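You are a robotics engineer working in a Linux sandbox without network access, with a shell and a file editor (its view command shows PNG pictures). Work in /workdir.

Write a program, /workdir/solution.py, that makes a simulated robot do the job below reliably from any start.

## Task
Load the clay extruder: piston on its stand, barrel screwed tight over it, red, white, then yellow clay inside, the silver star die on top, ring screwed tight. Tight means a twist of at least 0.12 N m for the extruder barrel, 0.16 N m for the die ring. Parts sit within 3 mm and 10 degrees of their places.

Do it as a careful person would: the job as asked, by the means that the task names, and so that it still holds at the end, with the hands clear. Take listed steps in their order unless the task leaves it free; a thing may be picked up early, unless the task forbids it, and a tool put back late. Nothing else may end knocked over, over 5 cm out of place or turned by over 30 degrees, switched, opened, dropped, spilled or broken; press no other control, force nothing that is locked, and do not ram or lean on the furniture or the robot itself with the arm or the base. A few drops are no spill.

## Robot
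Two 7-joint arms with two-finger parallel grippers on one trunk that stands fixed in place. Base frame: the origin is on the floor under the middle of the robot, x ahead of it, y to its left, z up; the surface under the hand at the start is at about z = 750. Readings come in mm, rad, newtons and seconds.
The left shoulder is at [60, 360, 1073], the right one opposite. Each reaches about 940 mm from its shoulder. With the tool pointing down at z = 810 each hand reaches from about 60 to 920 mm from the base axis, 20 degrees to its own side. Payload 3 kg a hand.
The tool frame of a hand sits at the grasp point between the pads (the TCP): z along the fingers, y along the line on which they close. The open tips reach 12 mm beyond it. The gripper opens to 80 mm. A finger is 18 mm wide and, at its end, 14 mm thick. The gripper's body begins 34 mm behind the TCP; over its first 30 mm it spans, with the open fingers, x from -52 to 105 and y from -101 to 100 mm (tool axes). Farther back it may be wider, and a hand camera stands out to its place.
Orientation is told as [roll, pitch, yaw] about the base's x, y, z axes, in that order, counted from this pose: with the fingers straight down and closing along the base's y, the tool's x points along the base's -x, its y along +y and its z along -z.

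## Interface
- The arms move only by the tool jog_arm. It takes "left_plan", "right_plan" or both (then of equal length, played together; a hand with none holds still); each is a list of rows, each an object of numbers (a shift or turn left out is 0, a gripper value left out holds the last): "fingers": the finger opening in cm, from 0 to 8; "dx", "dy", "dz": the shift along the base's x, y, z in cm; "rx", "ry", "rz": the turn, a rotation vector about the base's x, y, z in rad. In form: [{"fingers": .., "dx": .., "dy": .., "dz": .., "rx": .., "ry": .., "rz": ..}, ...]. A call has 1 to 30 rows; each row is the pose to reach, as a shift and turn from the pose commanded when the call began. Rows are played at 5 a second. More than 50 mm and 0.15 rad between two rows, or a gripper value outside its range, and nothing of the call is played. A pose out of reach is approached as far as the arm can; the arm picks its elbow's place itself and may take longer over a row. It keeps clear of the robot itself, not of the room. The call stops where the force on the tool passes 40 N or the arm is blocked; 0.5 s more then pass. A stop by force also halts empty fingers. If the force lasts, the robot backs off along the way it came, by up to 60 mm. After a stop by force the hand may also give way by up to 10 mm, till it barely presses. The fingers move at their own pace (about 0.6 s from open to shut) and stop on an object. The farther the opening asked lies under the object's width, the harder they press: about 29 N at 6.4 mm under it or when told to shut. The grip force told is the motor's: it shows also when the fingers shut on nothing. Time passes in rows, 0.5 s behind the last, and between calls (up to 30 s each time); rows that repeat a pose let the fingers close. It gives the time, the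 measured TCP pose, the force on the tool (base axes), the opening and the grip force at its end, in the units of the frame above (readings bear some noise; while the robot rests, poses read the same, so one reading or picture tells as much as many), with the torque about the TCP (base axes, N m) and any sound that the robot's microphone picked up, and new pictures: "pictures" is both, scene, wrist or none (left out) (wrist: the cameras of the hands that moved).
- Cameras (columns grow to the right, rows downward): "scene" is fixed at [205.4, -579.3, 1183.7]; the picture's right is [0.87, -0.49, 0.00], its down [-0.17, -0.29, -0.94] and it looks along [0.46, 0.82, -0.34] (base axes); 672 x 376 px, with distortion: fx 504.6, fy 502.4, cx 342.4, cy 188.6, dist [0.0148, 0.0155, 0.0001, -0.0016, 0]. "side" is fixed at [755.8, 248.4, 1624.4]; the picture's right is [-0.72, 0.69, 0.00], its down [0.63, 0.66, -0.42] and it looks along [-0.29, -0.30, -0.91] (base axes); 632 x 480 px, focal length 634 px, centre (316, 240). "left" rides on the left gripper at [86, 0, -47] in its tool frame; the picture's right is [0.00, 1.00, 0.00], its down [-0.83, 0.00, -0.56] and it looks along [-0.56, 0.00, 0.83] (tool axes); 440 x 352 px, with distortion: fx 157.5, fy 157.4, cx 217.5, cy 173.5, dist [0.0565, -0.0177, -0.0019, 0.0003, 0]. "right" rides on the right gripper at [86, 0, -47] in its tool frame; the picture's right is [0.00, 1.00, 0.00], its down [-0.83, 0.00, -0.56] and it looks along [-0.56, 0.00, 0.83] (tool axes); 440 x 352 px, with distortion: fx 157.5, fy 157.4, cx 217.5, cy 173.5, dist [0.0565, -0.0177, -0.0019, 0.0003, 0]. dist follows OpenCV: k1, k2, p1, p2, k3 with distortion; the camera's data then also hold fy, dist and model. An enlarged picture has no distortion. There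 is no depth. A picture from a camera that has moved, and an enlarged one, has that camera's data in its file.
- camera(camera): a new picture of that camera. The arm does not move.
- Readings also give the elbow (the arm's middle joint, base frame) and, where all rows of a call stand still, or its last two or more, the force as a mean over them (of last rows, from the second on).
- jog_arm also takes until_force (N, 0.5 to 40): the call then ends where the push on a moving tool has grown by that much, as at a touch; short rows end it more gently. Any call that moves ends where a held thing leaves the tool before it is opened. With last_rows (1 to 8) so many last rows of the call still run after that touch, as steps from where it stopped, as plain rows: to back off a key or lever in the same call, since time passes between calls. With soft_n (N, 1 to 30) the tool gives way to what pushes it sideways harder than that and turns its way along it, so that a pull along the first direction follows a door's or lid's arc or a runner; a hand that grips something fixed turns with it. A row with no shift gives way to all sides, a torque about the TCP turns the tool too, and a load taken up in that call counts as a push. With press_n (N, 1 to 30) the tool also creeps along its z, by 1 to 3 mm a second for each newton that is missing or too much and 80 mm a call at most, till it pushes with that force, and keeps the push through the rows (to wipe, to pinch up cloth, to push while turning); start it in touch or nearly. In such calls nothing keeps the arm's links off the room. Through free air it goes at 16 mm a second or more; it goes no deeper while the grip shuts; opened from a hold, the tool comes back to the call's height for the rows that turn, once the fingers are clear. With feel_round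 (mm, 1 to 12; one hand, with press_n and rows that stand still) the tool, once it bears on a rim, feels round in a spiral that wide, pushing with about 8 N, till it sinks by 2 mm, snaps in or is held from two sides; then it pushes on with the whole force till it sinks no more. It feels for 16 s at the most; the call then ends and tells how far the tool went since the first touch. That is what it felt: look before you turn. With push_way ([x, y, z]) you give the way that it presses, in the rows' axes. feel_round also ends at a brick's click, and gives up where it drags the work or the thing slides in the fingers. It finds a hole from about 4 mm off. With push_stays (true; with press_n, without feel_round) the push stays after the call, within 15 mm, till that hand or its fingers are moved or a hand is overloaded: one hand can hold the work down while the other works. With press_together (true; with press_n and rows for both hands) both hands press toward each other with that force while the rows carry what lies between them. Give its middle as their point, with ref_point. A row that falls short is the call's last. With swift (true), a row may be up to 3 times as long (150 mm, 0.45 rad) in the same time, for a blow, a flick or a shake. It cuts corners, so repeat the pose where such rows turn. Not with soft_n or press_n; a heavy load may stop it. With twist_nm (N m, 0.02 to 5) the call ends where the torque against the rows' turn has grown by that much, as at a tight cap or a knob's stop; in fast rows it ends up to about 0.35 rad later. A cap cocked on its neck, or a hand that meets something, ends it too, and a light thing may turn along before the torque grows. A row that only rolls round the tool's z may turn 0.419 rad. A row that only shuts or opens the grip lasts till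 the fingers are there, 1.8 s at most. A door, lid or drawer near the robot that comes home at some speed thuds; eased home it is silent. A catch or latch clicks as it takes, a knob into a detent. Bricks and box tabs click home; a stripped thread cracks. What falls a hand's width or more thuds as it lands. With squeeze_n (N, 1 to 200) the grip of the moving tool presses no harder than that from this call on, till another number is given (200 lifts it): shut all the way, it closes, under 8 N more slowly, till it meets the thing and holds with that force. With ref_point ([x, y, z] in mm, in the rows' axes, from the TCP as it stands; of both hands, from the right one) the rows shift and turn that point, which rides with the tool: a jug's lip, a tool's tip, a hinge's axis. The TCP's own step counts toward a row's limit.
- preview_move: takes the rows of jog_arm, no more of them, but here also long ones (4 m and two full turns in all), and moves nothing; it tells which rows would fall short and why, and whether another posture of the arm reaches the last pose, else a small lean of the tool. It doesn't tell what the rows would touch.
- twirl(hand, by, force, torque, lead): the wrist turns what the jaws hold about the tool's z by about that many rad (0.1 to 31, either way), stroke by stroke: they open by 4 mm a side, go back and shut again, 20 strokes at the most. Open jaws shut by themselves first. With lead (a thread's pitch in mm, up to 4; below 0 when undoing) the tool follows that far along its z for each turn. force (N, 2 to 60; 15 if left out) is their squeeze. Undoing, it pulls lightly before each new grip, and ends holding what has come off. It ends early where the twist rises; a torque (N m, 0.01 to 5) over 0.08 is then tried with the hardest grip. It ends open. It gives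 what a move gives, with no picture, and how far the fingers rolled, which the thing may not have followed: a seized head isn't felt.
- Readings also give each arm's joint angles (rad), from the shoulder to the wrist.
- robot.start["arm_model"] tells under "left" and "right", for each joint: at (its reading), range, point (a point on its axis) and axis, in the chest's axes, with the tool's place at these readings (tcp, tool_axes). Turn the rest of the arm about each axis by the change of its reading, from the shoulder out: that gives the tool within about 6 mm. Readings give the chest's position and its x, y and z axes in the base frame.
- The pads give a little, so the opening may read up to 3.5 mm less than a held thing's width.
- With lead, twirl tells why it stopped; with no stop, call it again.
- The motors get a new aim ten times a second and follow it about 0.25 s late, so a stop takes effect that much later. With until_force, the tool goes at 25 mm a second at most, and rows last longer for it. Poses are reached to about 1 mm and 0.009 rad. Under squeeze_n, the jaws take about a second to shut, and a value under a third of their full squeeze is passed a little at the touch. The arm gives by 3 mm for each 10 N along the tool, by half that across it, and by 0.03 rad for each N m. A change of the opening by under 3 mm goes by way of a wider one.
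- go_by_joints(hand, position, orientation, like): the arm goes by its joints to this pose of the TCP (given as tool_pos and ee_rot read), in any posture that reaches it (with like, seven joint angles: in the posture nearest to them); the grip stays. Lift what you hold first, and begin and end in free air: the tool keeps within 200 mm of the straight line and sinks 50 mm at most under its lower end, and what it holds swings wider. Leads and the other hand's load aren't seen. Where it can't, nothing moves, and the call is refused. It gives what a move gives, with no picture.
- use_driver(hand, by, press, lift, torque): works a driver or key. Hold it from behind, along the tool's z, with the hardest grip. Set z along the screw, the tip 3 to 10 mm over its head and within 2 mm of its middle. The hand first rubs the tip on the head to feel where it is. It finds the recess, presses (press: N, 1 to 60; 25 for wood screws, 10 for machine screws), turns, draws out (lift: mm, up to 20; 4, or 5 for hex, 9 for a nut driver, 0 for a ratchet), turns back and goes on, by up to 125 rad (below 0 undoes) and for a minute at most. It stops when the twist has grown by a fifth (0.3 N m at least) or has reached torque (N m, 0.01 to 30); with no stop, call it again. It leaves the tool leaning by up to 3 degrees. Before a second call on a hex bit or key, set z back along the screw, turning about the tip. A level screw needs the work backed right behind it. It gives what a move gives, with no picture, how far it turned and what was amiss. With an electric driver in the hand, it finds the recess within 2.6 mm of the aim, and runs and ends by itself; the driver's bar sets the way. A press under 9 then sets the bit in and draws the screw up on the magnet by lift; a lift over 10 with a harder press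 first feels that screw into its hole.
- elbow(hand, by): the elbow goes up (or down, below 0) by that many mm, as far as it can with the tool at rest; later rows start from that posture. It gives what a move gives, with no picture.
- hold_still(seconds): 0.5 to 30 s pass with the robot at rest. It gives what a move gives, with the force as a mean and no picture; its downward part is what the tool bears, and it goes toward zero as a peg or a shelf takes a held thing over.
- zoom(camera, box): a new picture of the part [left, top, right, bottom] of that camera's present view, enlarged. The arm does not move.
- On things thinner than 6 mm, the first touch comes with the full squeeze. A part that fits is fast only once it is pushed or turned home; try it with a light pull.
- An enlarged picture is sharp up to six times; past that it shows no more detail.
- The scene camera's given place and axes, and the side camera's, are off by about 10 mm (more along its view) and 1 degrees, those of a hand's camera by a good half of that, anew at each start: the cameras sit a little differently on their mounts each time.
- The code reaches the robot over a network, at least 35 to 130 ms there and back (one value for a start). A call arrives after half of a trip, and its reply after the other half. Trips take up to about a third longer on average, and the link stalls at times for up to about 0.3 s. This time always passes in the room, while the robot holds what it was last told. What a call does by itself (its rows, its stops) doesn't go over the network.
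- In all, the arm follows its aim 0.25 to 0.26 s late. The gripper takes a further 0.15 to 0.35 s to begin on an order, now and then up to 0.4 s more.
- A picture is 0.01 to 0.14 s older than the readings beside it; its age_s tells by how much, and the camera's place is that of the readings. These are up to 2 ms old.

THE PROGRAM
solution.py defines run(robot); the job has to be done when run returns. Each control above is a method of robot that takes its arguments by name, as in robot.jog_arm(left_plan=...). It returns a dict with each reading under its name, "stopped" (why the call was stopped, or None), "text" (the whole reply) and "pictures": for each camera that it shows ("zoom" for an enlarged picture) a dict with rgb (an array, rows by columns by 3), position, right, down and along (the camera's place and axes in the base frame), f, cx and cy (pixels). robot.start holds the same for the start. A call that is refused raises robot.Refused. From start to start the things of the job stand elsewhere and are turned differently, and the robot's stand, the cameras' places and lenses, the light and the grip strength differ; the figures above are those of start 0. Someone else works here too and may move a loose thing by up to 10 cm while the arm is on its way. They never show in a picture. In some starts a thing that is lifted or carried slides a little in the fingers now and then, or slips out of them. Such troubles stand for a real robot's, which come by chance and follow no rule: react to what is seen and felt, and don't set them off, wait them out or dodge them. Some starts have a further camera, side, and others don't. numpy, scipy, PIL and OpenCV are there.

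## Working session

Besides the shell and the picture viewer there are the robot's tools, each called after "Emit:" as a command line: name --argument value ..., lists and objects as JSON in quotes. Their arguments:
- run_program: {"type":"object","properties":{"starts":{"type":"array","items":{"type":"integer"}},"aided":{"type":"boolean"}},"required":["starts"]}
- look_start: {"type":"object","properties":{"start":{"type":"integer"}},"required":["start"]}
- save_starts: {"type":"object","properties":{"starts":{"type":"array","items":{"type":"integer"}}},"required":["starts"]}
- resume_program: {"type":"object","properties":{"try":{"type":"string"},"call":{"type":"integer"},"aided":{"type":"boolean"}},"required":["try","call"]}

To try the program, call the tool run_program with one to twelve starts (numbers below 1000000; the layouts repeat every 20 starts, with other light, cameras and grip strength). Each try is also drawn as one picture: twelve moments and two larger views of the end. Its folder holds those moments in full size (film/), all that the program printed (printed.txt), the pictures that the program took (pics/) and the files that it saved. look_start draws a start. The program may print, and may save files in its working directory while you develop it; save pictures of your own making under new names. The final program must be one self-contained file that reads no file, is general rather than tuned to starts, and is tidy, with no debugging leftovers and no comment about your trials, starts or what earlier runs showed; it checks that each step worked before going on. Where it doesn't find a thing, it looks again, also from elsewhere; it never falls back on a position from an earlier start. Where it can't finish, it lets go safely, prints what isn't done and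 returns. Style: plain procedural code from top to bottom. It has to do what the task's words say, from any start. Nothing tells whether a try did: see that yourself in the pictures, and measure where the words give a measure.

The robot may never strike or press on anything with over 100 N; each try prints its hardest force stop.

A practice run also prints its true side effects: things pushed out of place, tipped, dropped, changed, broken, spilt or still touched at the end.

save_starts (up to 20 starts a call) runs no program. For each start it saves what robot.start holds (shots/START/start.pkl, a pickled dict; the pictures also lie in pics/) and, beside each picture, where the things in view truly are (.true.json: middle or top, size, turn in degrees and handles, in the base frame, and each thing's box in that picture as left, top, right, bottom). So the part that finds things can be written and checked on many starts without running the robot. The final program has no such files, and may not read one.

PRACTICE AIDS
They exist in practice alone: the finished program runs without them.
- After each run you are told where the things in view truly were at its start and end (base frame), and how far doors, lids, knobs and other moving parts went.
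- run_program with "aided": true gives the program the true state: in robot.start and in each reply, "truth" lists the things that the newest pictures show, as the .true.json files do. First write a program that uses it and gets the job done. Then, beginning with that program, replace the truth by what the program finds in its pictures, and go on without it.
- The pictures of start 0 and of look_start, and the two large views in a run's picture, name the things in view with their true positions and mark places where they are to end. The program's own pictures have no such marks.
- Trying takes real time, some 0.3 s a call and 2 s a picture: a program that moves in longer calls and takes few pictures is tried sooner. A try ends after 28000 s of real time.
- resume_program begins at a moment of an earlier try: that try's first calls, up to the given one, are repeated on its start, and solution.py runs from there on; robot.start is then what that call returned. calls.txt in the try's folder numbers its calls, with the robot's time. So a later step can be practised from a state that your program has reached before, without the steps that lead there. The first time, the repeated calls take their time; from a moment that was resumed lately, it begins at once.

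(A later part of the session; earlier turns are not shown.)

View /workdir/view/a.png

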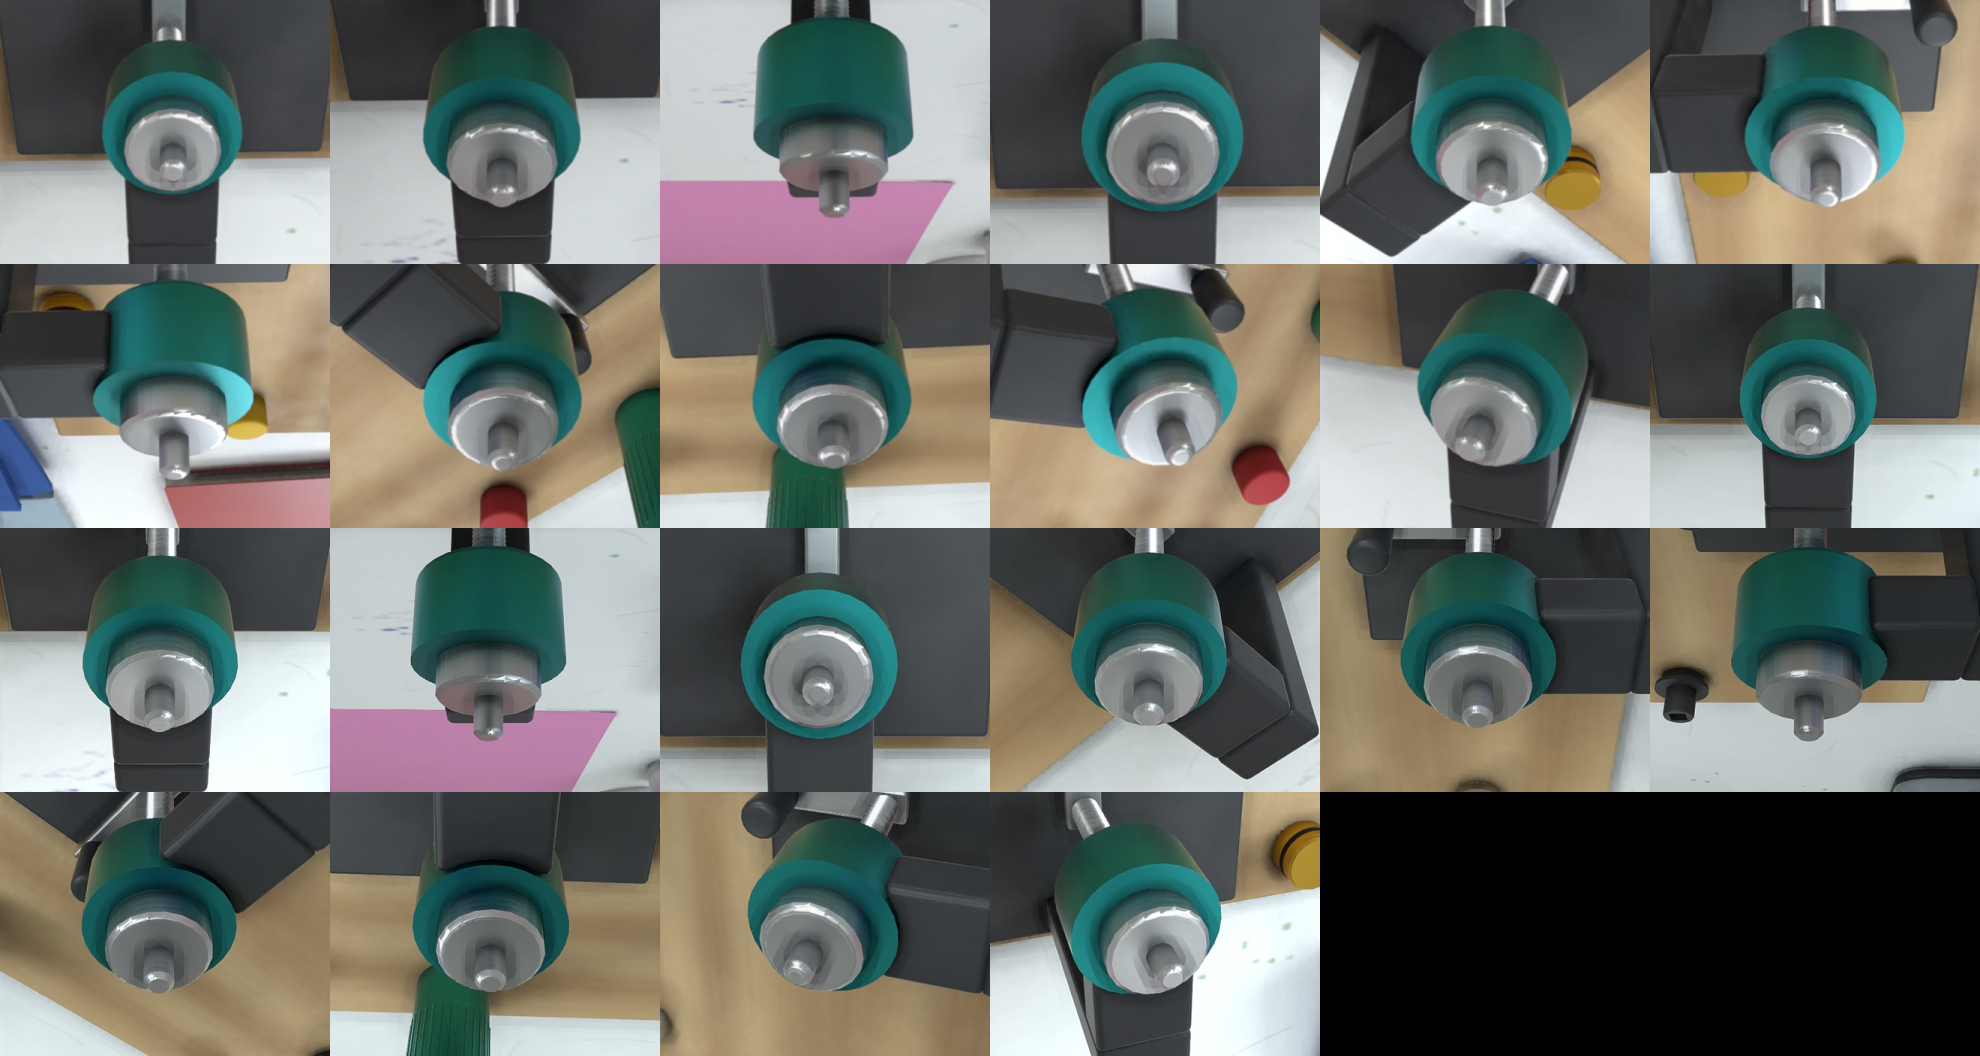

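View /workdir/view/b.png

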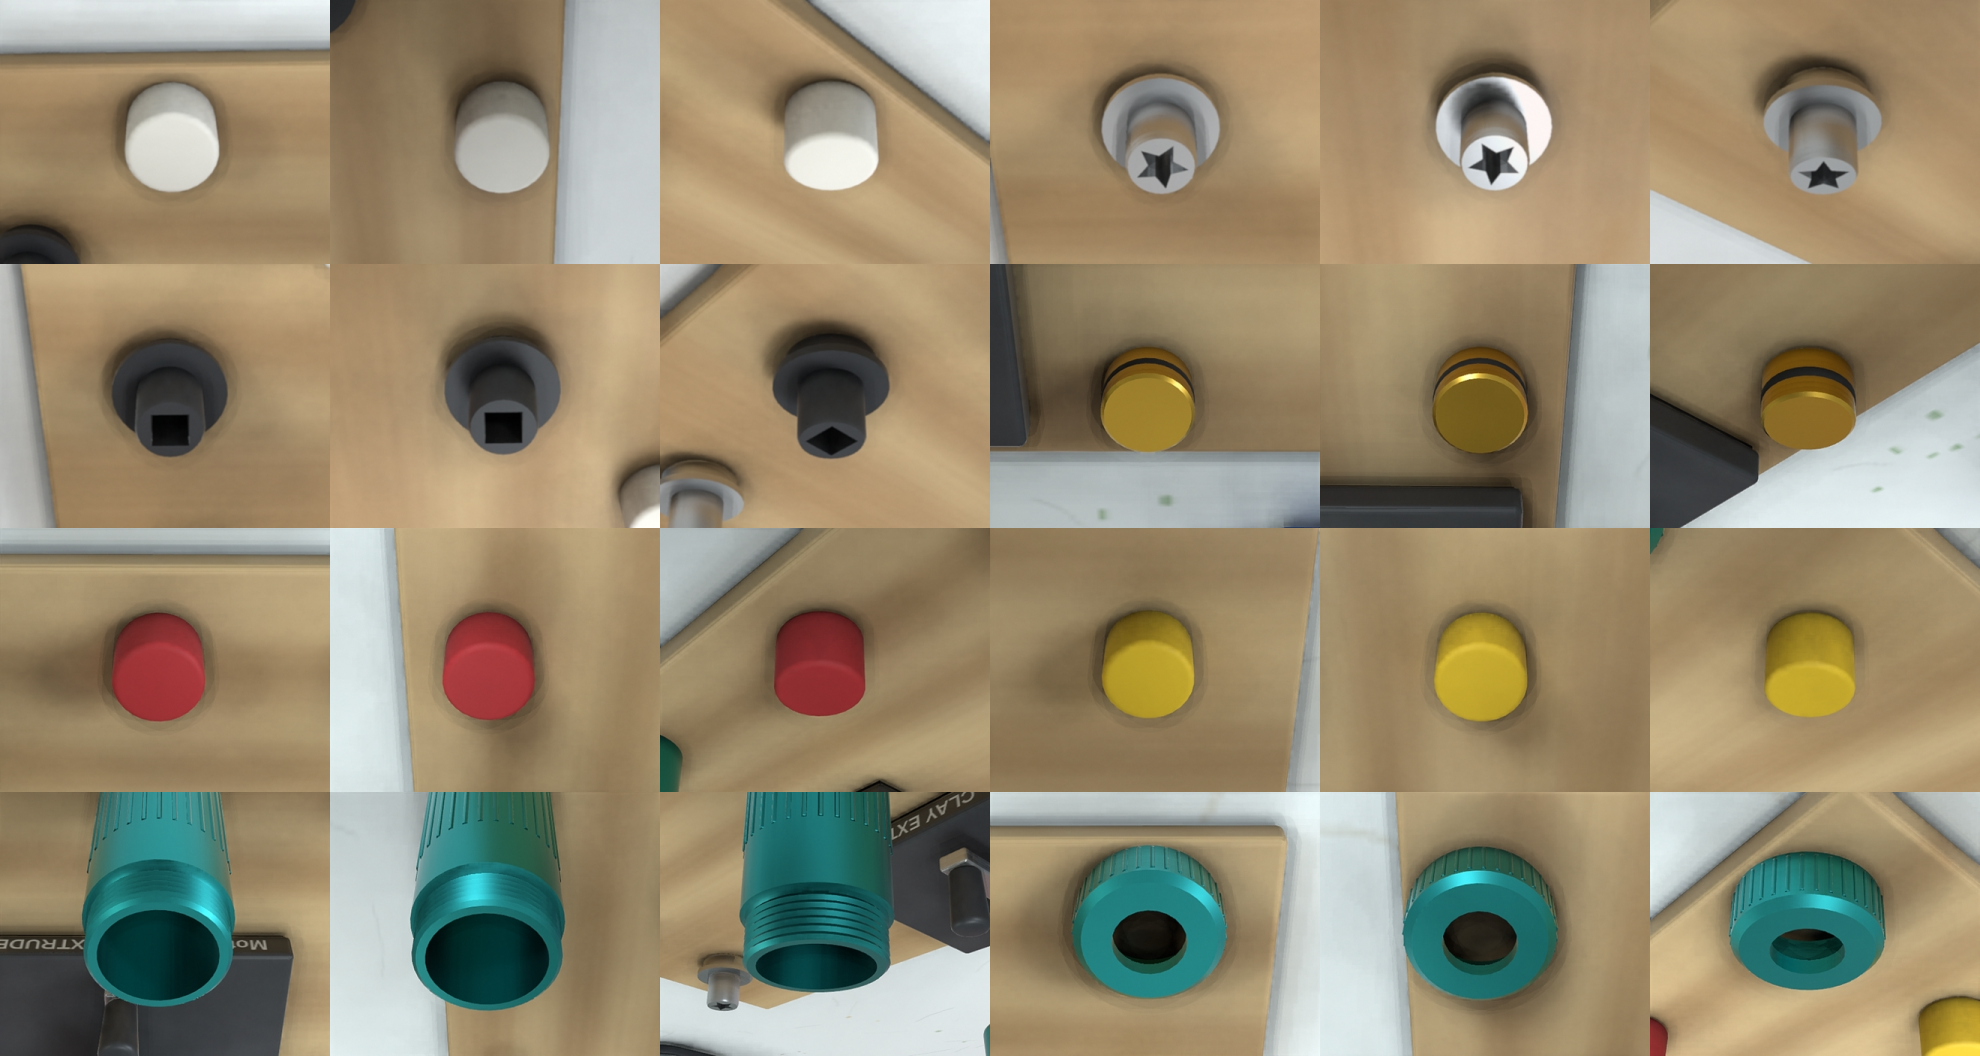

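```bash
cd /workdir; cat > dev/fit0.py <<'EOF'
import numpy as np, cv2, pickle
from scipy.spatial.transform import Rotation as Rot
from scipy.optimize import least_squares
from scipy.ndimage import map_coordinates

def cam_of(pic,corr):
    A=np.stack([pic['right'],pic['down'],pic['along']],1)
    A=Rot.from_matrix(A).as_matrix()
    return dict(pos=pic['position']+A@corr[:3],A=A@Rot.from_rotvec(corr[3:6]).as_matrix(),f=pic['f']*(1+(corr[6] if len(corr)>6 else 0)),c=np.array([pic['cx'],pic['cy']]))
def project(cam,P):
    q=(P-cam['pos'])@cam['A']
    return cam['c']+cam['f']*q[...,:2]/q[...,2:]
def visible(P,eye,solids,eps=0.15):
    ok=np.ones(len(P),bool); d=eye-P
    for r,z0,z1 in solids:
        ta=(z0+eps-P[:,2])/d[:,2]; tb=(z1-eps-P[:,2])/d[:,2]
        lo=np.maximum(np.minimum(ta,tb),0); hi=np.minimum(np.maximum(ta,tb),1)
        t=np.clip(-(P[:,:2]*d[:,:2]).sum(1)/(d[:,:2]**2).sum(1),lo,hi)
        ok&=~((hi>lo)&(np.hypot(*(P[:,:2]+t[:,None]*d[:,:2]).T)<r-eps))
    return ok
def outline(shape,eye):
    Ps=[];Ts=[];Is=[]
    for i,(r,z) in enumerate(shape['rims']):
        a=np.linspace(0,2*np.pi,int(r*6),endpoint=False)
        Ps.append(np.stack([r*np.cos(a),r*np.sin(a),0*a+z],1));Ts.append(np.stack([-np.sin(a),np.cos(a),0*a],1));Is+=[i]*len(a)
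    for j,(r,z0,z1) in enumerate(shape['sides']):
        D=np.hypot(*eye[:2])
        if D<r*1.3: continue
        for s in (1,-1):
            a=np.arctan2(eye[1],eye[0])+s*np.arccos(r/D)
            z=np.linspace(z0,z1,max(2,int((z1-z0)*0.7)))
            Ps.append(np.stack([0*z+r*np.cos(a),0*z+r*np.sin(a),z],1));Ts.append(np.tile([0,0,1.],(len(z),1)));Is+=[len(shape['rims'])+j]*len(z)
    P=np.vstack(Ps);T=np.vstack(Ts);I=np.array(Is)
    ok=visible(P,eye,shape['solids'])
    return P[ok],T[ok],I[ok]
def grads(rgb):
    im=cv2.GaussianBlur(np.log(rgb.astype(np.float32)+20),(0,0),1.0)
    return cv2.Sobel(im,cv2.CV_32F,1,0,ksize=3)/8,cv2.Sobel(im,cv2.CV_32F,0,1,ksize=3)/8
def normals(cam,P,T):
    uv=project(cam,P); t=project(cam,P+T*0.1)-uv; t/=np.linalg.norm(t,axis=1)[:,None]
    return uv,np.stack([t[:,1],-t[:,0]],1)
def strength(G,uv,n):
    m=uv.astype(np.float32)
    gx=cv2.remap(G[0],m[...,0],m[...,1],cv2.INTER_LINEAR);gy=cv2.remap(G[1],m[...,0],m[...,1],cv2.INTER_LINEAR)
    return np.linalg.norm(gx*n[:,None,:1]+gy*n[:,None,1:],axis=-1)
def coarse(G,uv,n,R):
    g=np.arange(-R,R+1,1.5); S=np.stack(np.meshgrid(g,g),-1).reshape(-1,2)
    sc=np.tanh(strength(G,uv[:,None]+S[None],n)/0.08).mean(0)
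    return S[sc.argmax()],sc.max()
def edges(G,uv,n,w):
    s=np.arange(-2*w,2*w+.1,0.5)
    g=strength(G,uv[:,None]+s[None,:,None]*n[:,None],n)
    pk=(g[:,1:-1]>=g[:,:-2])&(g[:,1:-1]>g[:,2:])
    sc=np.where(pk,g[:,1:-1]*np.exp(-0.5*(s[1:-1]/w)**2),0)
    k=sc.argmax(1)+1; i=np.arange(len(k))
    # centroid of the peak
    a,b,c=g[i,np.maximum(k-2,0)],g[i,k],g[i,np.minimum(k+2,len(s)-1)]
    off=s[k]+np.clip(0.5*(a-c)/np.minimum(a-2*b+c,-1e-6),-.5,.5)
    return uv+off[:,None]*n, np.tanh(sc.max(1)/0.06)
def draw(rgb,uv,k=2,col=(255,0,255)):
    im=cv2.resize(rgb[:,:,::-1],None,fx=k,fy=k,interpolation=cv2.INTER_CUBIC)
    for u in uv: cv2.circle(im,tuple(np.round(((u+.5)*k-.5)*16).astype(int)),14,col,-1,cv2.LINE_AA,4)
    return im
def sheet(ims,out,cols):
    ims=list(ims)
    while len(ims)%cols: ims.append(ims[0]*0)
    cv2.imwrite(out,np.vstack([np.hstack(ims[i:i+cols]) for i in range(0,len(ims),cols)]))

def bundle(views,shape,C,corr,free_shape=False,hands=('right','left'),prior=True,its=(('c',60),5,3,2,1.5,1.5),fit_corr=True,fscale=False):
    """views: list of dict(hand,pic,G,obj); C: dict obj->pos"""
    objs=sorted(C); shape={k:[list(x) for x in v] for k,v in shape.items()}
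    for it in its:
        obs=[]
        for v in views:
            cam=cam_of(v['pic'],corr[v['hand']]); c=C[v['obj']]
            P,T,I=outline(shape,cam['pos']-c); uv,n=normals(cam,P+c,T)
            if isinstance(it,tuple):
                s,sc=coarse(v['G'],uv,n,it[1]); tgt,w=edges(v['G'],uv+s,n,3)
            else: tgt,w=edges(v['G'],uv,n,it)
            obs.append((P,I,n,tgt,w))
        nr=len(shape['rims']); ns=len(shape['sides'])
        fs=free_shape and not isinstance(it,tuple)
        def unpack(x):
            cc={h:corr[h]+(x[7*i:7*i+7]*[1,1,1,.01,.01,.01,.001*fscale] if fit_corr else 0) for i,h in enumerate(hands)}
            o=7*len(hands)
            CC={k:C[k]+x[o+3*i:o+3*i+3] for i,k in enumerate(objs)}
            return cc,CC,x[o+3*len(objs):].reshape(-1,2)*fs
        def res(x,parts=False):
            cc,CC,ds=unpack(x); out=[]
            for v,(P,I,n,tgt,w) in zip(views,obs):
                Q=P.copy(); rr=np.hypot(P[:,0],P[:,1]); Q[:,:2]*=((rr+ds[I,0])/rr)[:,None]; Q[:,2]+=ds[I,1]
                e=((project(cam_of(v['pic'],cc[v['hand']]),Q+CC[v['obj']])-tgt)*n).sum(1)
                out.append((e,w) if parts else e*w)
            if parts: return out
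            return np.concatenate(out+[x*0.02,[ds[0,1]*100]])
        x=least_squares(res,np.zeros(7*len(hands)+3*len(objs)+2*(nr+ns)),loss='cauchy',f_scale=2.0 if isinstance(it,tuple) else 0.6,max_nfev=12).x
        R=res(x,True)
        corr,C,ds=unpack(x)
        for i in range(nr): shape['rims'][i][0]+=ds[i,0]; shape['rims'][i][1]+=ds[i,1]
        for j in range(ns): shape['sides'][j][0]+=ds[nr+j,0]
    return shape,C,corr,R,obs
EOF
cat > dev/t1.py <<'EOF'
from fit0 import *
np.set_printoptions(precision=3,suppress=True,linewidth=150)
D=pickle.load(open('../runs/004_start0/calib0.pkl','rb'))
for d in D: d['G']=grads(d['pic']['rgb'])
R0=np.diag([-1.,1,-1])
for h in ('right','left'):
    M=[]
    for d in D:
        if d['hand']==h:
            R=Rot.from_euler('xyz',d['rot']).as_matrix()@R0
            M.append(np.r_[R.T@(d['pic']['position']-d['pos']),R.T@d['pic']['along'],R.T@d['pic']['right']])
    print(h,np.mean(M,0).round(4),np.std(M,0))
V=[d for d in D if d['name']=='stand']
for v in V: v['obj']=v['hand']
shape=dict(rims=[(17,0),(17,-20),(11.4,0),(11.4,7.5)],sides=[(17,-19,-1),(11.4,1,7)],solids=[(16.8,-20,0),(11.2,0,8),(3,8,16)])
C={h:np.array([700,20,844.]) for h in ('right','left')}
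corr={h:np.zeros(7) for h in C}
shape,C,corr,R,obs=bundle(V,shape,C,corr,True,its=(('c',60),('c',12),5,3,2,1.5,1.5))
print(shape,C,corr)
for (e,w) in R: print(len(e),np.median(np.abs(e[w>.5])).round(2),end=' | ')
ims=[]
for v in V:
    cam=cam_of(v['pic'],corr[v['hand']]); c=C[v['obj']]
    P,T,I=outline(shape,cam['pos']-c); ims.append(draw(v['pic']['rgb'],project(cam,P+c),1.5))
sheet([ims[i] for i in (0,2,5,6,13,18)],'../view/a.png',3)
pickle.dump(corr,open('corr0.pkl','wb'))
EOF
cd dev; time python3 t1.py
```

```text
right [ 85.636  -0.399 -47.709  -0.562   0.001   0.827   0.001   1.     -0.001] [0.462 0.352 0.164 0.001 0.001 0.001 0.    0.    0.001]
left [ 85.705  -0.005 -48.114  -0.562  -0.      0.827   0.001   1.      0.   ] [0.21  0.141 0.152 0.001 0.001 0.    0.001 0.    0.001]
{'rims': [[np.float64(16.538072658647245), np.float64(0.0031963895895749947)], [np.float64(16.477958229492405), np.float64(-18.51437597840004)], [np.float64(10.995240890963526), np.float64(0.01314424204040493)], [np.float64(11.038689793172606), np.float64(7.0662743654567475)]], 'sides': [[np.float64(16.541109606735247), -19, -1], [np.float64(10.987511633162832), 1, 7]], 'solids': [[16.8, -20, 0], [11.2, 0, 8], [3, 8, 16]]} {'left': array([699.856,  19.925, 844.6  ]), 'right': array([700.634,  19.676, 843.648])} {'right': array([ 0.604, -2.612,  2.606, -0.015, -0.011,  0.023,  0.   ]), 'left': array([ 2.834, -1.252, -1.959, -0.006, -0.006,  0.011,  0.   ])}
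130 0.37 | 106 0.38 | 105 0.36 | 129 0.42 | 107 0.64 | 107 0.96 | 105 1.49 | 106 0.3 | 108 0.5 | 107 1.0 | 108 0.36 | 130 0.28 | 107 0.85 | 105 0.29 | 128 0.34 | 109 0.32 | 107 0.81 | 105 0.37 | 108 0.57 | 108 0.28 | 110 0.44 | 109 0.32 | 
real	0m10.659s
user	0m14.106s
sys	0m1.541s
```

View /workdir/view/a.png

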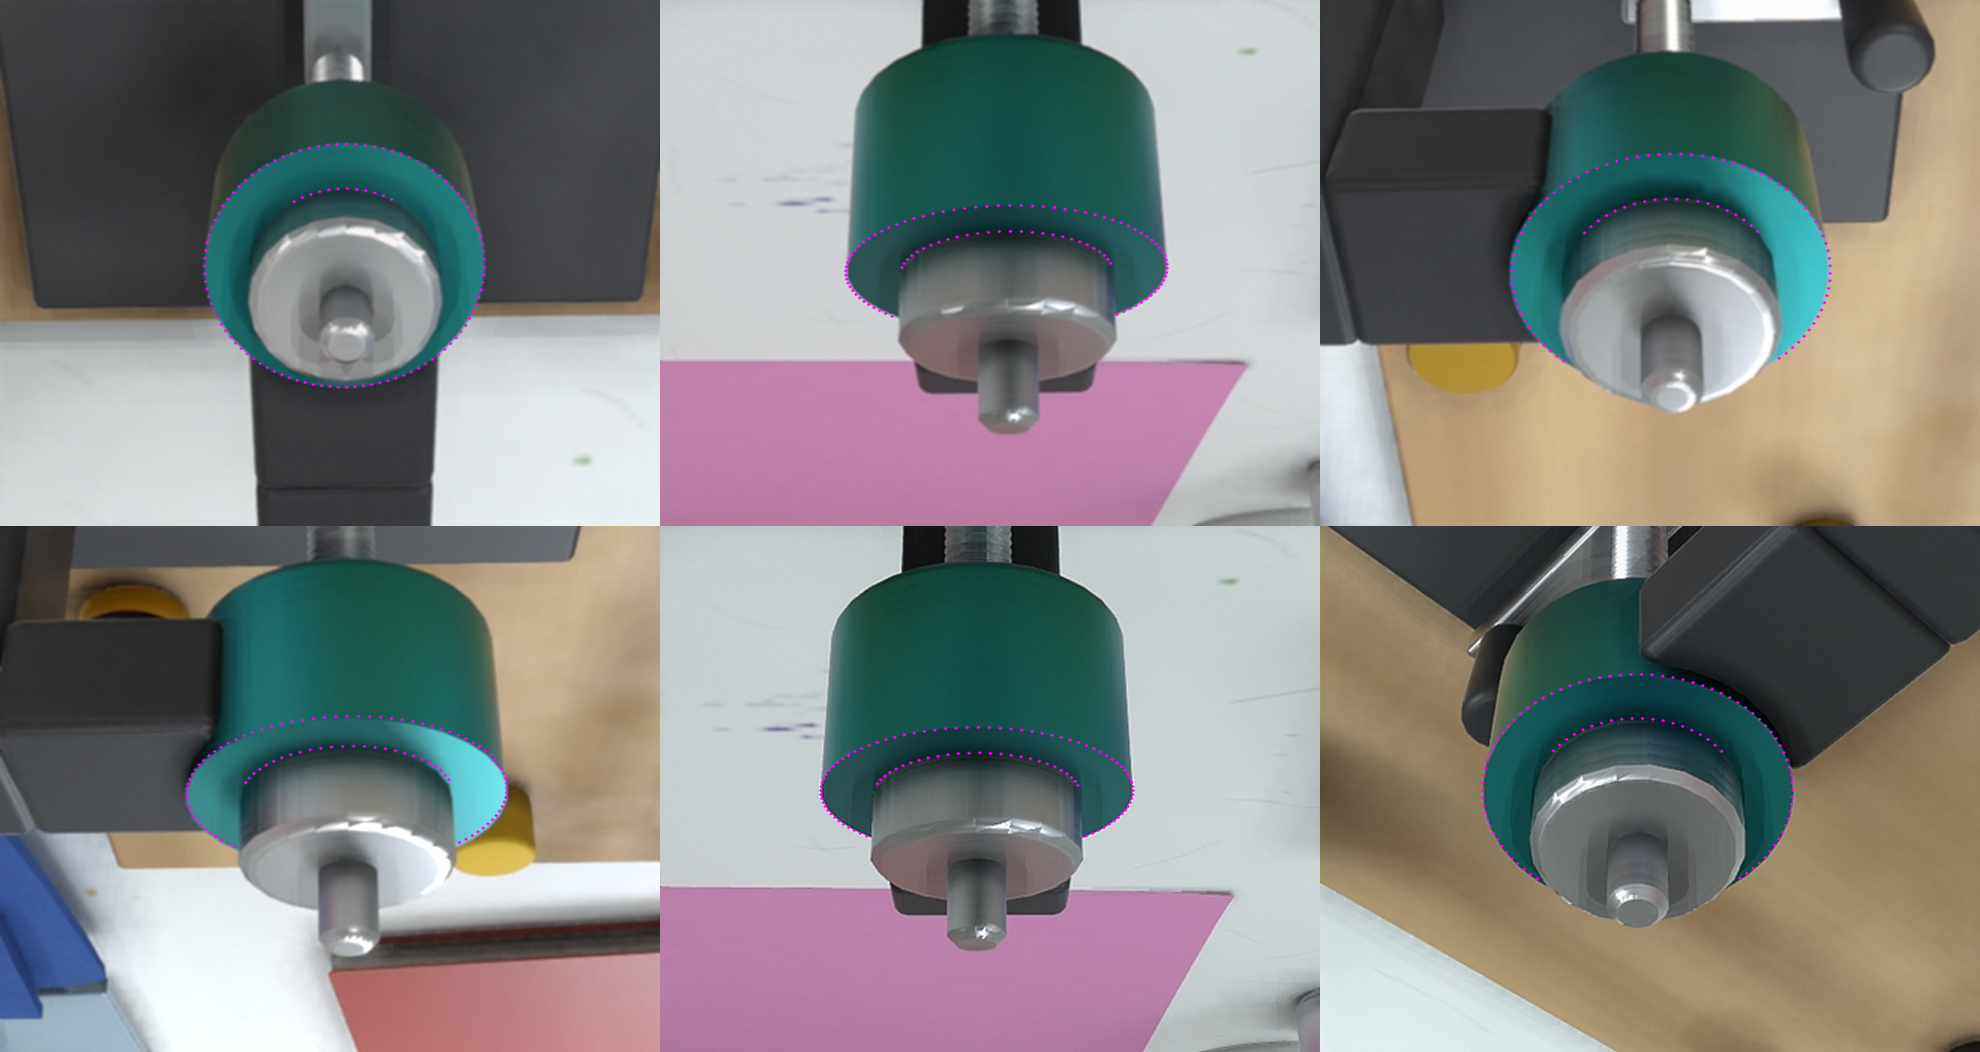

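```bash
cd /workdir/dev; cat > t2.py <<'EOF'
from fit0 import *
np.set_printoptions(precision=3,suppress=True,linewidth=150)
D=pickle.load(open('../runs/004_start0/calib0.pkl','rb'))
for d in D: d['G']=grads(d['pic']['rgb'])
R0=np.diag([-1.,1,-1])
for h in ('right','left'):
    M=[]
    for d in D:
        if d['hand']==h:
            R=Rot.from_euler('xyz',d['rot']).as_matrix()@R0
            o=R.T@(d['pic']['position']-d['pos'])
            if d['name']=='stand' or h=='right': print(h,d['rot'],o,R@(o-[85.7,0,-48]),R.T@d['pic']['along'],R.T@d['pic']['right'])
V=[d for d in D if d['name']=='stand']
for v in V: v['obj']=v['hand']
shape=dict(rims=[(16.5,0),(16.5,-18.5),(11,0),(11,7)],sides=[(16.5,-18,-1),(11,1,6.5)],solids=[(16.2,-18.2,0),(10.7,0,7.2),(3,8,16)])
for fs in (False,True):
    C={h:np.array([700,20,844.]) for h in ('right','left')}
    corr={h:np.zeros(7) for h in C}
    sh,C,corr,R,obs=bundle(V,shape,C,corr,True,its=(('c',60),('c',12),5,3,2,1.5,1.5),fscale=fs)
    print(np.array(sh['rims']),np.array(sh['sides']),C,corr)
    for (e,w) in R: print(len(e),np.median(np.abs(e[w>.5])).round(2),end=' | ')
    print()
    # per view shift
    for v,(e,w),o in zip(V,R,obs):
        n=o[2]; ww=w/(1+(e/1.0)**2); print(np.linalg.lstsq(n*ww[:,None],e*ww,rcond=None)[0].round(1),end='')
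    print()
EOF
python3 t2.py
```

```text
right [0.0, 0.001, 0.0] [ 85.248  -0.1   -47.715] [ 0.452 -0.1   -0.286] [-0.562  0.001  0.827] [ 0.  1. -0.]
right [0.0, 0.001, 0.0] [ 85.148  -0.2   -47.915] [ 0.552 -0.2   -0.086] [-0.562  0.001  0.827] [ 0.  1. -0.]
right [0.0, -0.454, 0.0] [ 85.345  -0.3   -47.657] [ 0.47  -0.3   -0.153] [-0.561  0.001  0.828] [ 0.001  1.    -0.001]
right [0.002, 0.251, 0.004] [ 85.204  -0.022 -48.043] [ 0.492 -0.02  -0.081] [-0.561 -0.     0.828] [-0.  1.  0.]
right [-0.004, 0.0, 0.799] [ 85.713  -0.438 -47.499] [ 0.307 -0.316 -0.5  ] [-0.563  0.002  0.827] [ 0.     1.    -0.002]
right [0.002, 0.002, 1.567] [ 86.192  -1.032 -47.63 ] [ 1.029 -0.496 -0.371] [-0.563  0.002  0.827] [ 0.001  1.    -0.001]
right [0.002, -0.403, 1.566] [ 85.752  -0.873 -47.975] [ 0.872 -0.042 -0.045] [-0.562  0.     0.827] [-0.     1.    -0.001]
right [-0.002, 0.0, 2.402] [ 86.573  -0.162 -47.6  ] [ 0.754 -0.468 -0.4  ] [-0.564  0.001  0.826] [ 0.001  1.    -0.   ]
right [0.003, 0.002, 3.103] [ 86.47    0.41  -47.526] [ 0.754 -0.441 -0.471] [-0.563 -0.     0.826] [0.001 1.    0.001]
right [0.232, -0.042, 1.932] [ 86.216  -0.625 -47.888] [ 0.723 -0.266 -0.274] [-0.563  0.001  0.826] [ 0.     1.    -0.001]
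right [-0.298, 0.0, 0.0] [ 85.2    -0.226 -47.738] [ 0.5   -0.293 -0.184] [-0.562  0.001  0.827] [ 0.001  1.    -0.001]
right [-0.005, 0.002, -0.005] [ 85.197  -0.165 -47.829] [ 0.502 -0.168 -0.171] [-0.561 -0.     0.828] [0. 1. 0.]
right [0.0, 0.0, 1.569] [ 85.899  -0.554 -47.6  ] [ 0.554 -0.2   -0.4  ] [-0.563  0.001  0.826] [-0.     1.    -0.002]
right [0.002, -0.396, 0.804] [ 85.215  -0.645 -47.768] [ 0.837 -0.06  -0.028] [-0.562  0.001  0.827] [ 0.001  1.    -0.   ]
right [0.0, -0.005, 0.002] [ 85.263  -0.129 -47.627] [ 0.439 -0.128 -0.371] [-0.561  0.001  0.828] [ 0.001  1.    -0.001]
right [0.004, 0.005, 1.566] [ 86.136  -0.921 -47.774] [ 0.918 -0.441 -0.228] [-0.562  0.002  0.827] [ 0.001  1.    -0.001]
right [-0.002, -0.4, 0.803] [ 85.485  -0.575 -47.541] [ 0.676 -0.13  -0.338] [-0.563  0.001  0.827] [ 0.     1.    -0.001]
right [0.0, 0.002, -0.002] [ 85.095  -0.07  -47.43 ] [ 0.604 -0.071 -0.571] [-0.562  0.001  0.827] [ 0.001  1.    -0.001]
right [0.005, -0.004, 1.571] [ 85.809  -0.643 -47.847] [ 0.643 -0.109 -0.156] [-0.562  0.     0.827] [-0.001  1.    -0.001]
right [-0.004, -0.398, 0.796] [ 85.556  -0.714 -47.576] [ 0.719 -0.289 -0.333] [-0.562  0.002  0.827] [ 0.     1.    -0.002]
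left [0.0, 0.0, 0.0] [ 85.8   0.2 -48.2] [-0.1  0.2  0.2] [-0.562  0.     0.827] [ 0.  1. -0.]
left [0.0, 0.0, 0.0] [ 85.8  -0.1 -48.1] [-0.1 -0.1  0.1] [-0.561  0.001  0.828] [ 0.     1.    -0.001]
left [0.003, -0.449, -0.002] [ 85.418   0.049 -48.261] [0.141 0.048 0.357] [-0.561  0.001  0.828] [ 0.001  1.    -0.001]
left [-0.005, 0.311, -0.004] [ 86.263   0.19  -48.112] [-0.501  0.192  0.278] [-0.561  0.     0.828] [0.001 1.    0.   ]
left [-0.002, 0.006, -0.796] [ 85.925  -0.227 -48.285] [-0.318  0.002  0.287] [-0.562  0.001  0.827] [ 0.001  1.    -0.001]
left [0.005, 0.002, -1.566] [ 85.698   0.151 -48.129] [ 0.151 -0.002  0.129] [-0.562  0.     0.827] [0.001 1.    0.001]
left [-0.002, -0.399, -1.571] [ 85.408  -0.215 -47.621] [-0.216 -0.416 -0.235] [-0.563  0.     0.826] [0.001 1.    0.   ]
left [0.004, -0.002, -2.4] [ 85.543   0.119 -48.071] [-0.036 -0.194  0.072] [-0.562 -0.002  0.827] [-0.     1.     0.002]
left [-0.003, -0.003, -3.103] [ 85.915  -0.024 -48.158] [0.215 0.032 0.158] [-0.563 -0.001  0.827] [0.    1.    0.002]
left [-0.302, 0.004, -1.571] [ 85.787  -0.194 -47.97 ] [-0.194  0.087  0.03 ] [-0.562 -0.001  0.827] [0.    1.    0.002]
left [0.304, -0.002, -0.002] [ 85.98    0.179 -47.916] [-0.28   0.197 -0.028] [-0.561 -0.001  0.828] [0.    1.    0.001]
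[[ 16.458   0.   ]
 [ 16.484 -18.282]
 [ 10.98    0.067]
 [ 10.99    7.047]] [[ 16.484 -18.     -1.   ]
 [ 10.936   1.      6.5  ]] {'left': array([699.857,  19.944, 844.514]), 'right': array([700.626,  19.669, 843.669])} {'right': array([ 0.092, -2.238,  3.226, -0.012, -0.008,  0.019,  0.   ]), 'left': array([ 1.975, -1.066, -1.352, -0.005, -0.001,  0.005,  0.   ])}
278 0.37 | 253 0.46 | 250 0.61 | 273 0.37 | 255 0.6 | 254 0.85 | 251 1.07 | 254 0.48 | 257 0.54 | 255 0.87 | 258 0.36 | 278 0.36 | 254 0.72 | 251 0.33 | 271 0.46 | 258 0.45 | 256 0.78 | 250 0.63 | 255 0.62 | 257 0.28 | 261 0.34 | 261 0.37 | 
[-0.1  0.2][ 0.  -0.2][-0.   0.3][-0. -0.][-0.   0.4][0.5 0.5][ 0.3 -0.4][-0.2 -0. ][-0.1 -0. ][ 0.  -0.6][ 0.  -0.2][-0.1 -0.3][-0.1 -0.8][0. 0.][-0.2  0.4][0.4 0.1][-0.6  0.5][ 0.3 -0.2][-0.3 -0.4][ 0.1 -0. ][-0.2  0.2][0.2 0.1]
[[ 16.425   0.   ]
 [ 16.44  -18.313]
 [ 10.959   0.076]
 [ 10.966   7.054]] [[ 16.432 -18.     -1.   ]
 [ 10.922   1.      6.5  ]] {'left': array([699.861,  19.943, 844.506]), 'right': array([700.624,  19.669, 843.708])} {'right': array([-0.213, -1.989, -0.146, -0.01 , -0.005,  0.016,  0.026]), 'left': array([ 1.848, -0.997, -0.404, -0.004,  0.   ,  0.004, -0.005])}
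277 0.31 | 252 0.52 | 248 0.62 | 272 0.37 | 255 0.62 | 253 0.73 | 249 1.07 | 253 0.46 | 256 0.54 | 253 0.79 | 256 0.35 | 277 0.39 | 253 0.66 | 249 0.32 | 269 0.49 | 256 0.45 | 251 0.86 | 248 0.61 | 254 0.56 | 256 0.27 | 258 0.3 | 258 0.38 | 
[-0.1  0.1][ 0.  -0.3][-0.   0.3][-0.  0.][-0.   0.4][0.5 0.5][ 0.3 -0.4][-0.3 -0.1][-0. -0.][ 0.1 -0.5][-0.  -0.1][-0.1 -0.3][-0.1 -0.7][0. 0.][-0.2  0.4][0.4 0.2][-0.5  0.5][ 0.3 -0.2][-0.3 -0.4][0.1 0. ][-0.2  0.2][0.2 0.1]
```

```bash
cd /workdir/dev; cat > t3.py <<'EOF'
from fit0 import *
np.set_printoptions(precision=3,suppress=True,linewidth=150)
R0=np.diag([-1.,1,-1])
al=np.array([-0.5616,0,0.8274]); M=np.stack([[0,1,0],np.cross(al,[0,1,0]),al],1)
def load(mode):
    D=pickle.load(open('../runs/004_start0/calib0.pkl','rb'))
    for d in D:
        d['G']=grads(d['pic']['rgb']); p=d['pic']
        R=Rot.from_euler('xyz',d['rot']).as_matrix()@R0
        A=Rot.from_matrix(np.stack([p['right'],p['down'],p['along']],1)).as_matrix()
        Rc=A@M.T
        if mode=='tcp': pass
        if mode=='camrot': R=Rc
        if mode=='avg': R=Rot.from_matrix([R,Rc]).mean().as_matrix()
        if mode!='told':
            p['position']=d['pos']+R@[85.7,0,-47.8]; p['right'],p['down'],p['along']=(R@M).T
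    return D
if __name__=='__main__':
  for mode in ('tcp','camrot','avg'):
    V=[d for d in load(mode) if d['name']=='stand']
    for v in V: v['obj']=v['hand']
    shape=dict(rims=[(16.5,0),(16.5,-18.5),(11,0),(11,7)],sides=[(16.5,-18,-1),(11,1,6.5)],solids=[(16.2,-18.2,0),(10.7,0,7.2),(3,8,16)])
    C={h:np.array([700,20,844.]) for h in ('right','left')}
    corr={h:np.zeros(7) for h in C}
    sh,C,corr,R,obs=bundle(V,shape,C,corr,True,its=(('c',60),('c',12),5,3,2,1.5,1.5))
    print(mode,np.array(sh['rims']).tolist(),C,corr)
    print(np.mean([np.median(np.abs(e[w>.5])) for e,w in R]))
    for v,(e,w),o in zip(V,R,obs):
        n=o[2]; ww=w/(1+(e/1.0)**2); print(np.linalg.lstsq(n*ww[:,None],e*ww,rcond=None)[0].round(1),end='')
    print()
    pickle.dump(corr,open(f'corr_{mode}.pkl','wb'))
EOF
python3 t3.py
```

```text
tcp [[16.551434475502006, -1.024181822994359e-06], [16.517233935005958, -18.52386993397404], [11.053794198011703, 0.11466836269230919], [11.044992944871371, 7.061245165932808]] {'left': array([699.986,  19.856, 843.526]), 'right': array([699.972,  19.87 , 843.672])} {'right': array([-0.329, -2.702,  2.473, -0.015, -0.004,  0.016,  0.   ]), 'left': array([ 0.335, -1.834, -1.476, -0.007,  0.01 , -0.007,  0.   ])}
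0.6011798664211
[0.  0.2][-0.   0.3][-0.1 -0.1][ 0.  -0.3][ 0.5 -0.5][-0.3 -0.1][-0.4  0.4][0.  0.1][0.3 0.2][-0.2  0. ][ 0.2 -0.3][ 0. -0.][-0.5 -1. ][ 0.2 -0. ][ 0.2 -0.1][0.2 0.4][0.5 0.7][ 0.2 -0.3][-0.2  0. ][-0.3 -0.2][-0.3  0.4][-0.6 -0.7]
camrot [[16.52627489621077, -1.302880749720487e-06], [16.535102084172507, -18.410549979845182], [11.01665924687585, 0.06392579457220252], [11.028742526204217, 7.072490062312411]] {'left': array([699.958,  19.915, 843.619]), 'right': array([699.903,  19.897, 843.654])} {'right': array([ 0.27 , -2.397,  2.599, -0.012, -0.008,  0.021,  0.   ]), 'left': array([-0.108, -1.688, -1.443, -0.006,  0.014, -0.01 ,  0.   ])}
0.5562608644184149
[-0.   0.2][-0.   0.2][-0.1 -0.1][ 0.1 -0.2][ 0.5 -0.6][-0.3 -0.1][-0.4  0.4][0.1 0.1][0.3 0.3][-0.2  0. ][ 0.1 -0.3][-0.   0.1][-0.5 -0.9][0.2 0.2][ 0.5 -0.2][-0.   0.4][0.4 0.7][ 0.1 -0.3][-0.1  0. ][-0.3 -0.3][-0.1  0.2][-0.5 -0.9]
avg [[16.525582701684023, -1.5173202437194352e-06], [16.517353635863593, -18.462689243871772], [11.027972610758422, 0.09470374719986177], [11.02672324650847, 7.066019317036404]] {'left': array([699.968,  19.884, 843.581]), 'right': array([699.935,  19.885, 843.66 ])} {'right': array([ 0.005, -2.465,  2.63 , -0.013, -0.006,  0.019,  0.   ]), 'left': array([ 0.102, -1.666, -1.38 , -0.006,  0.012, -0.009,  0.   ])}
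0.5828131100820443
[-0.   0.2][-0.   0.3][-0.1 -0.1][ 0.1 -0.2][ 0.5 -0.5][-0.3 -0.1][-0.4  0.4][0.1 0.1][0.3 0.2][-0.2  0. ][ 0.1 -0.3][0. 0.][-0.5 -0.9][0.2 0. ][ 0.4 -0.2][0.1 0.4][0.4 0.7][ 0.1 -0.3][-0.1  0. ][-0.3 -0.3][-0.2  0.3][-0.6 -0.8]
```

```bash
cd /workdir/dev; cat > t4.py <<'EOF'
from t3 import *
D=load('tcp'); corr=pickle.load(open('corr_tcp.pkl','rb'))
S={'clay slug':(16,dict(rims=[(10.3,-0.3),(10.4,-15.6)],sides=[(10.5,-14,-2)],solids=[(9.9,-15.3,-0.6)])),
'piston':(14,dict(rims=[(10.1,0),(11,-1),(11,-5.5),(11,-8.5),(10.9,-13.3)],sides=[(11,-13,-2)],solids=[(10.4,-13,-1.4)])),
'star die':(22,dict(rims=[(7,0),(13,-15),(13,-17)],sides=[(7,-13,-1)],solids=[(6.7,-16,-.3),(12.6,-16.8,-15.4)])),
'square die':(22,dict(rims=[(7,0),(13,-15),(13,-17),(10.7,-22)],sides=[(7,-13,-1)],solids=[(6.7,-16,-.3),(12.6,-16.8,-15.4),(10,-21,-16)])),
'extruder barrel':(79,dict(rims=[(11.4,0),(13.2,0),(15,-9)],sides=[(15,-20,-10),(13.8,-8,-1)],solids=[(12.8,-9,-.4),(14.5,-79,-9.5)])),
'die ring':(14,dict(rims=[(8,0),(16,0),(17.8,-2),(17.8,-14)],sides=[(17.9,-13,-3)],solids=[(17.2,-13.5,-2.4)]))}
ims=[]
for name,(H,shape) in S.items():
    V=[d for d in D if d['name']==name]; C={}
    for v in V: v['obj']=str(v['truth']); C[v['obj']]=np.array([*v['truth'][:2],759+H])
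    sh,C,_,R,obs=bundle(V,shape,C,corr,True,its=(('c',20),4,3,2,1.5,1.5),fit_corr=False)
    print(name,C); print(np.array(sh['rims']).round(2).tolist(),np.array(sh['sides']).round(2).tolist(),[np.median(np.abs(e[w>.5])).round(2) for e,w in R])
    for v in (V[0],V[2]):
        cam=cam_of(v['pic'],corr[v['hand']]); c=C[v['obj']]
        P,T,I=outline(sh,cam['pos']-c); im=draw(v['pic']['rgb'],project(cam,P+c),2); ims.append(im[100:600,190:690])
sheet(ims,'../view/a.png',4)
EOF
python3 t4.py
```

```text
clay slug {'[ 594. -111.  767.]': array([ 594.11 , -110.921,  774.089]), '[601. 109. 767.]': array([601.097, 108.764, 773.655]), '[664. 182. 767.]': array([664.165, 181.898, 773.843])}
[[10.33, -0.3], [10.4, -14.37]] [[10.42, -14.0, -2.0]] [np.float64(0.52), np.float64(1.29), np.float64(0.64), np.float64(0.21), np.float64(0.24), np.float64(0.44), np.float64(0.97), np.float64(0.47), np.float64(0.94)]
piston {'[739. 104. 766.]': array([739.   , 103.814, 772.483])}
[[10.03, 0.01], [10.83, -0.81], [10.84, -5.2], [10.96, -7.53], [10.93, -13.02]] [[10.77, -13.0, -2.0]] [np.float64(0.23), np.float64(0.49), np.float64(0.42)]
star die {'[ 698. -138.  770.]': array([ 697.769, -138.291,  780.976])}
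[[7.04, -0.0], [13.26, -14.04], [13.02, -16.33]] [[7.47, -13.0, -1.0]] [np.float64(0.6), np.float64(0.19), np.float64(0.22)]
square die {'[ 635. -148.  770.]': array([ 634.719, -148.355,  781.108])}
[[7.01, -0.05], [13.17, -14.02], [13.16, -16.01], [11.01, -20.71]] [[7.48, -13.0, -1.0]] [np.float64(0.32), np.float64(0.32), np.float64(0.28)]
extruder barrel {'[597.  32. 798.]': array([597.01 ,  31.866, 837.635])}
[[11.33, 0.0], [13.1, -0.0], [15.06, -10.07]] [[14.97, -20.0, -10.0], [13.82, -8.0, -1.0]] [np.float64(0.7), np.float64(0.16), np.float64(0.33)]
die ring {'[599. 188. 766.]': array([598.959, 187.913, 772.651])}
[[8.52, 0.0], [15.51, -0.06], [17.52, -2.67], [17.75, -13.67]] [[17.7, -13.0, -3.0]] [np.float64(0.95), np.float64(0.72), np.float64(0.64)]
```

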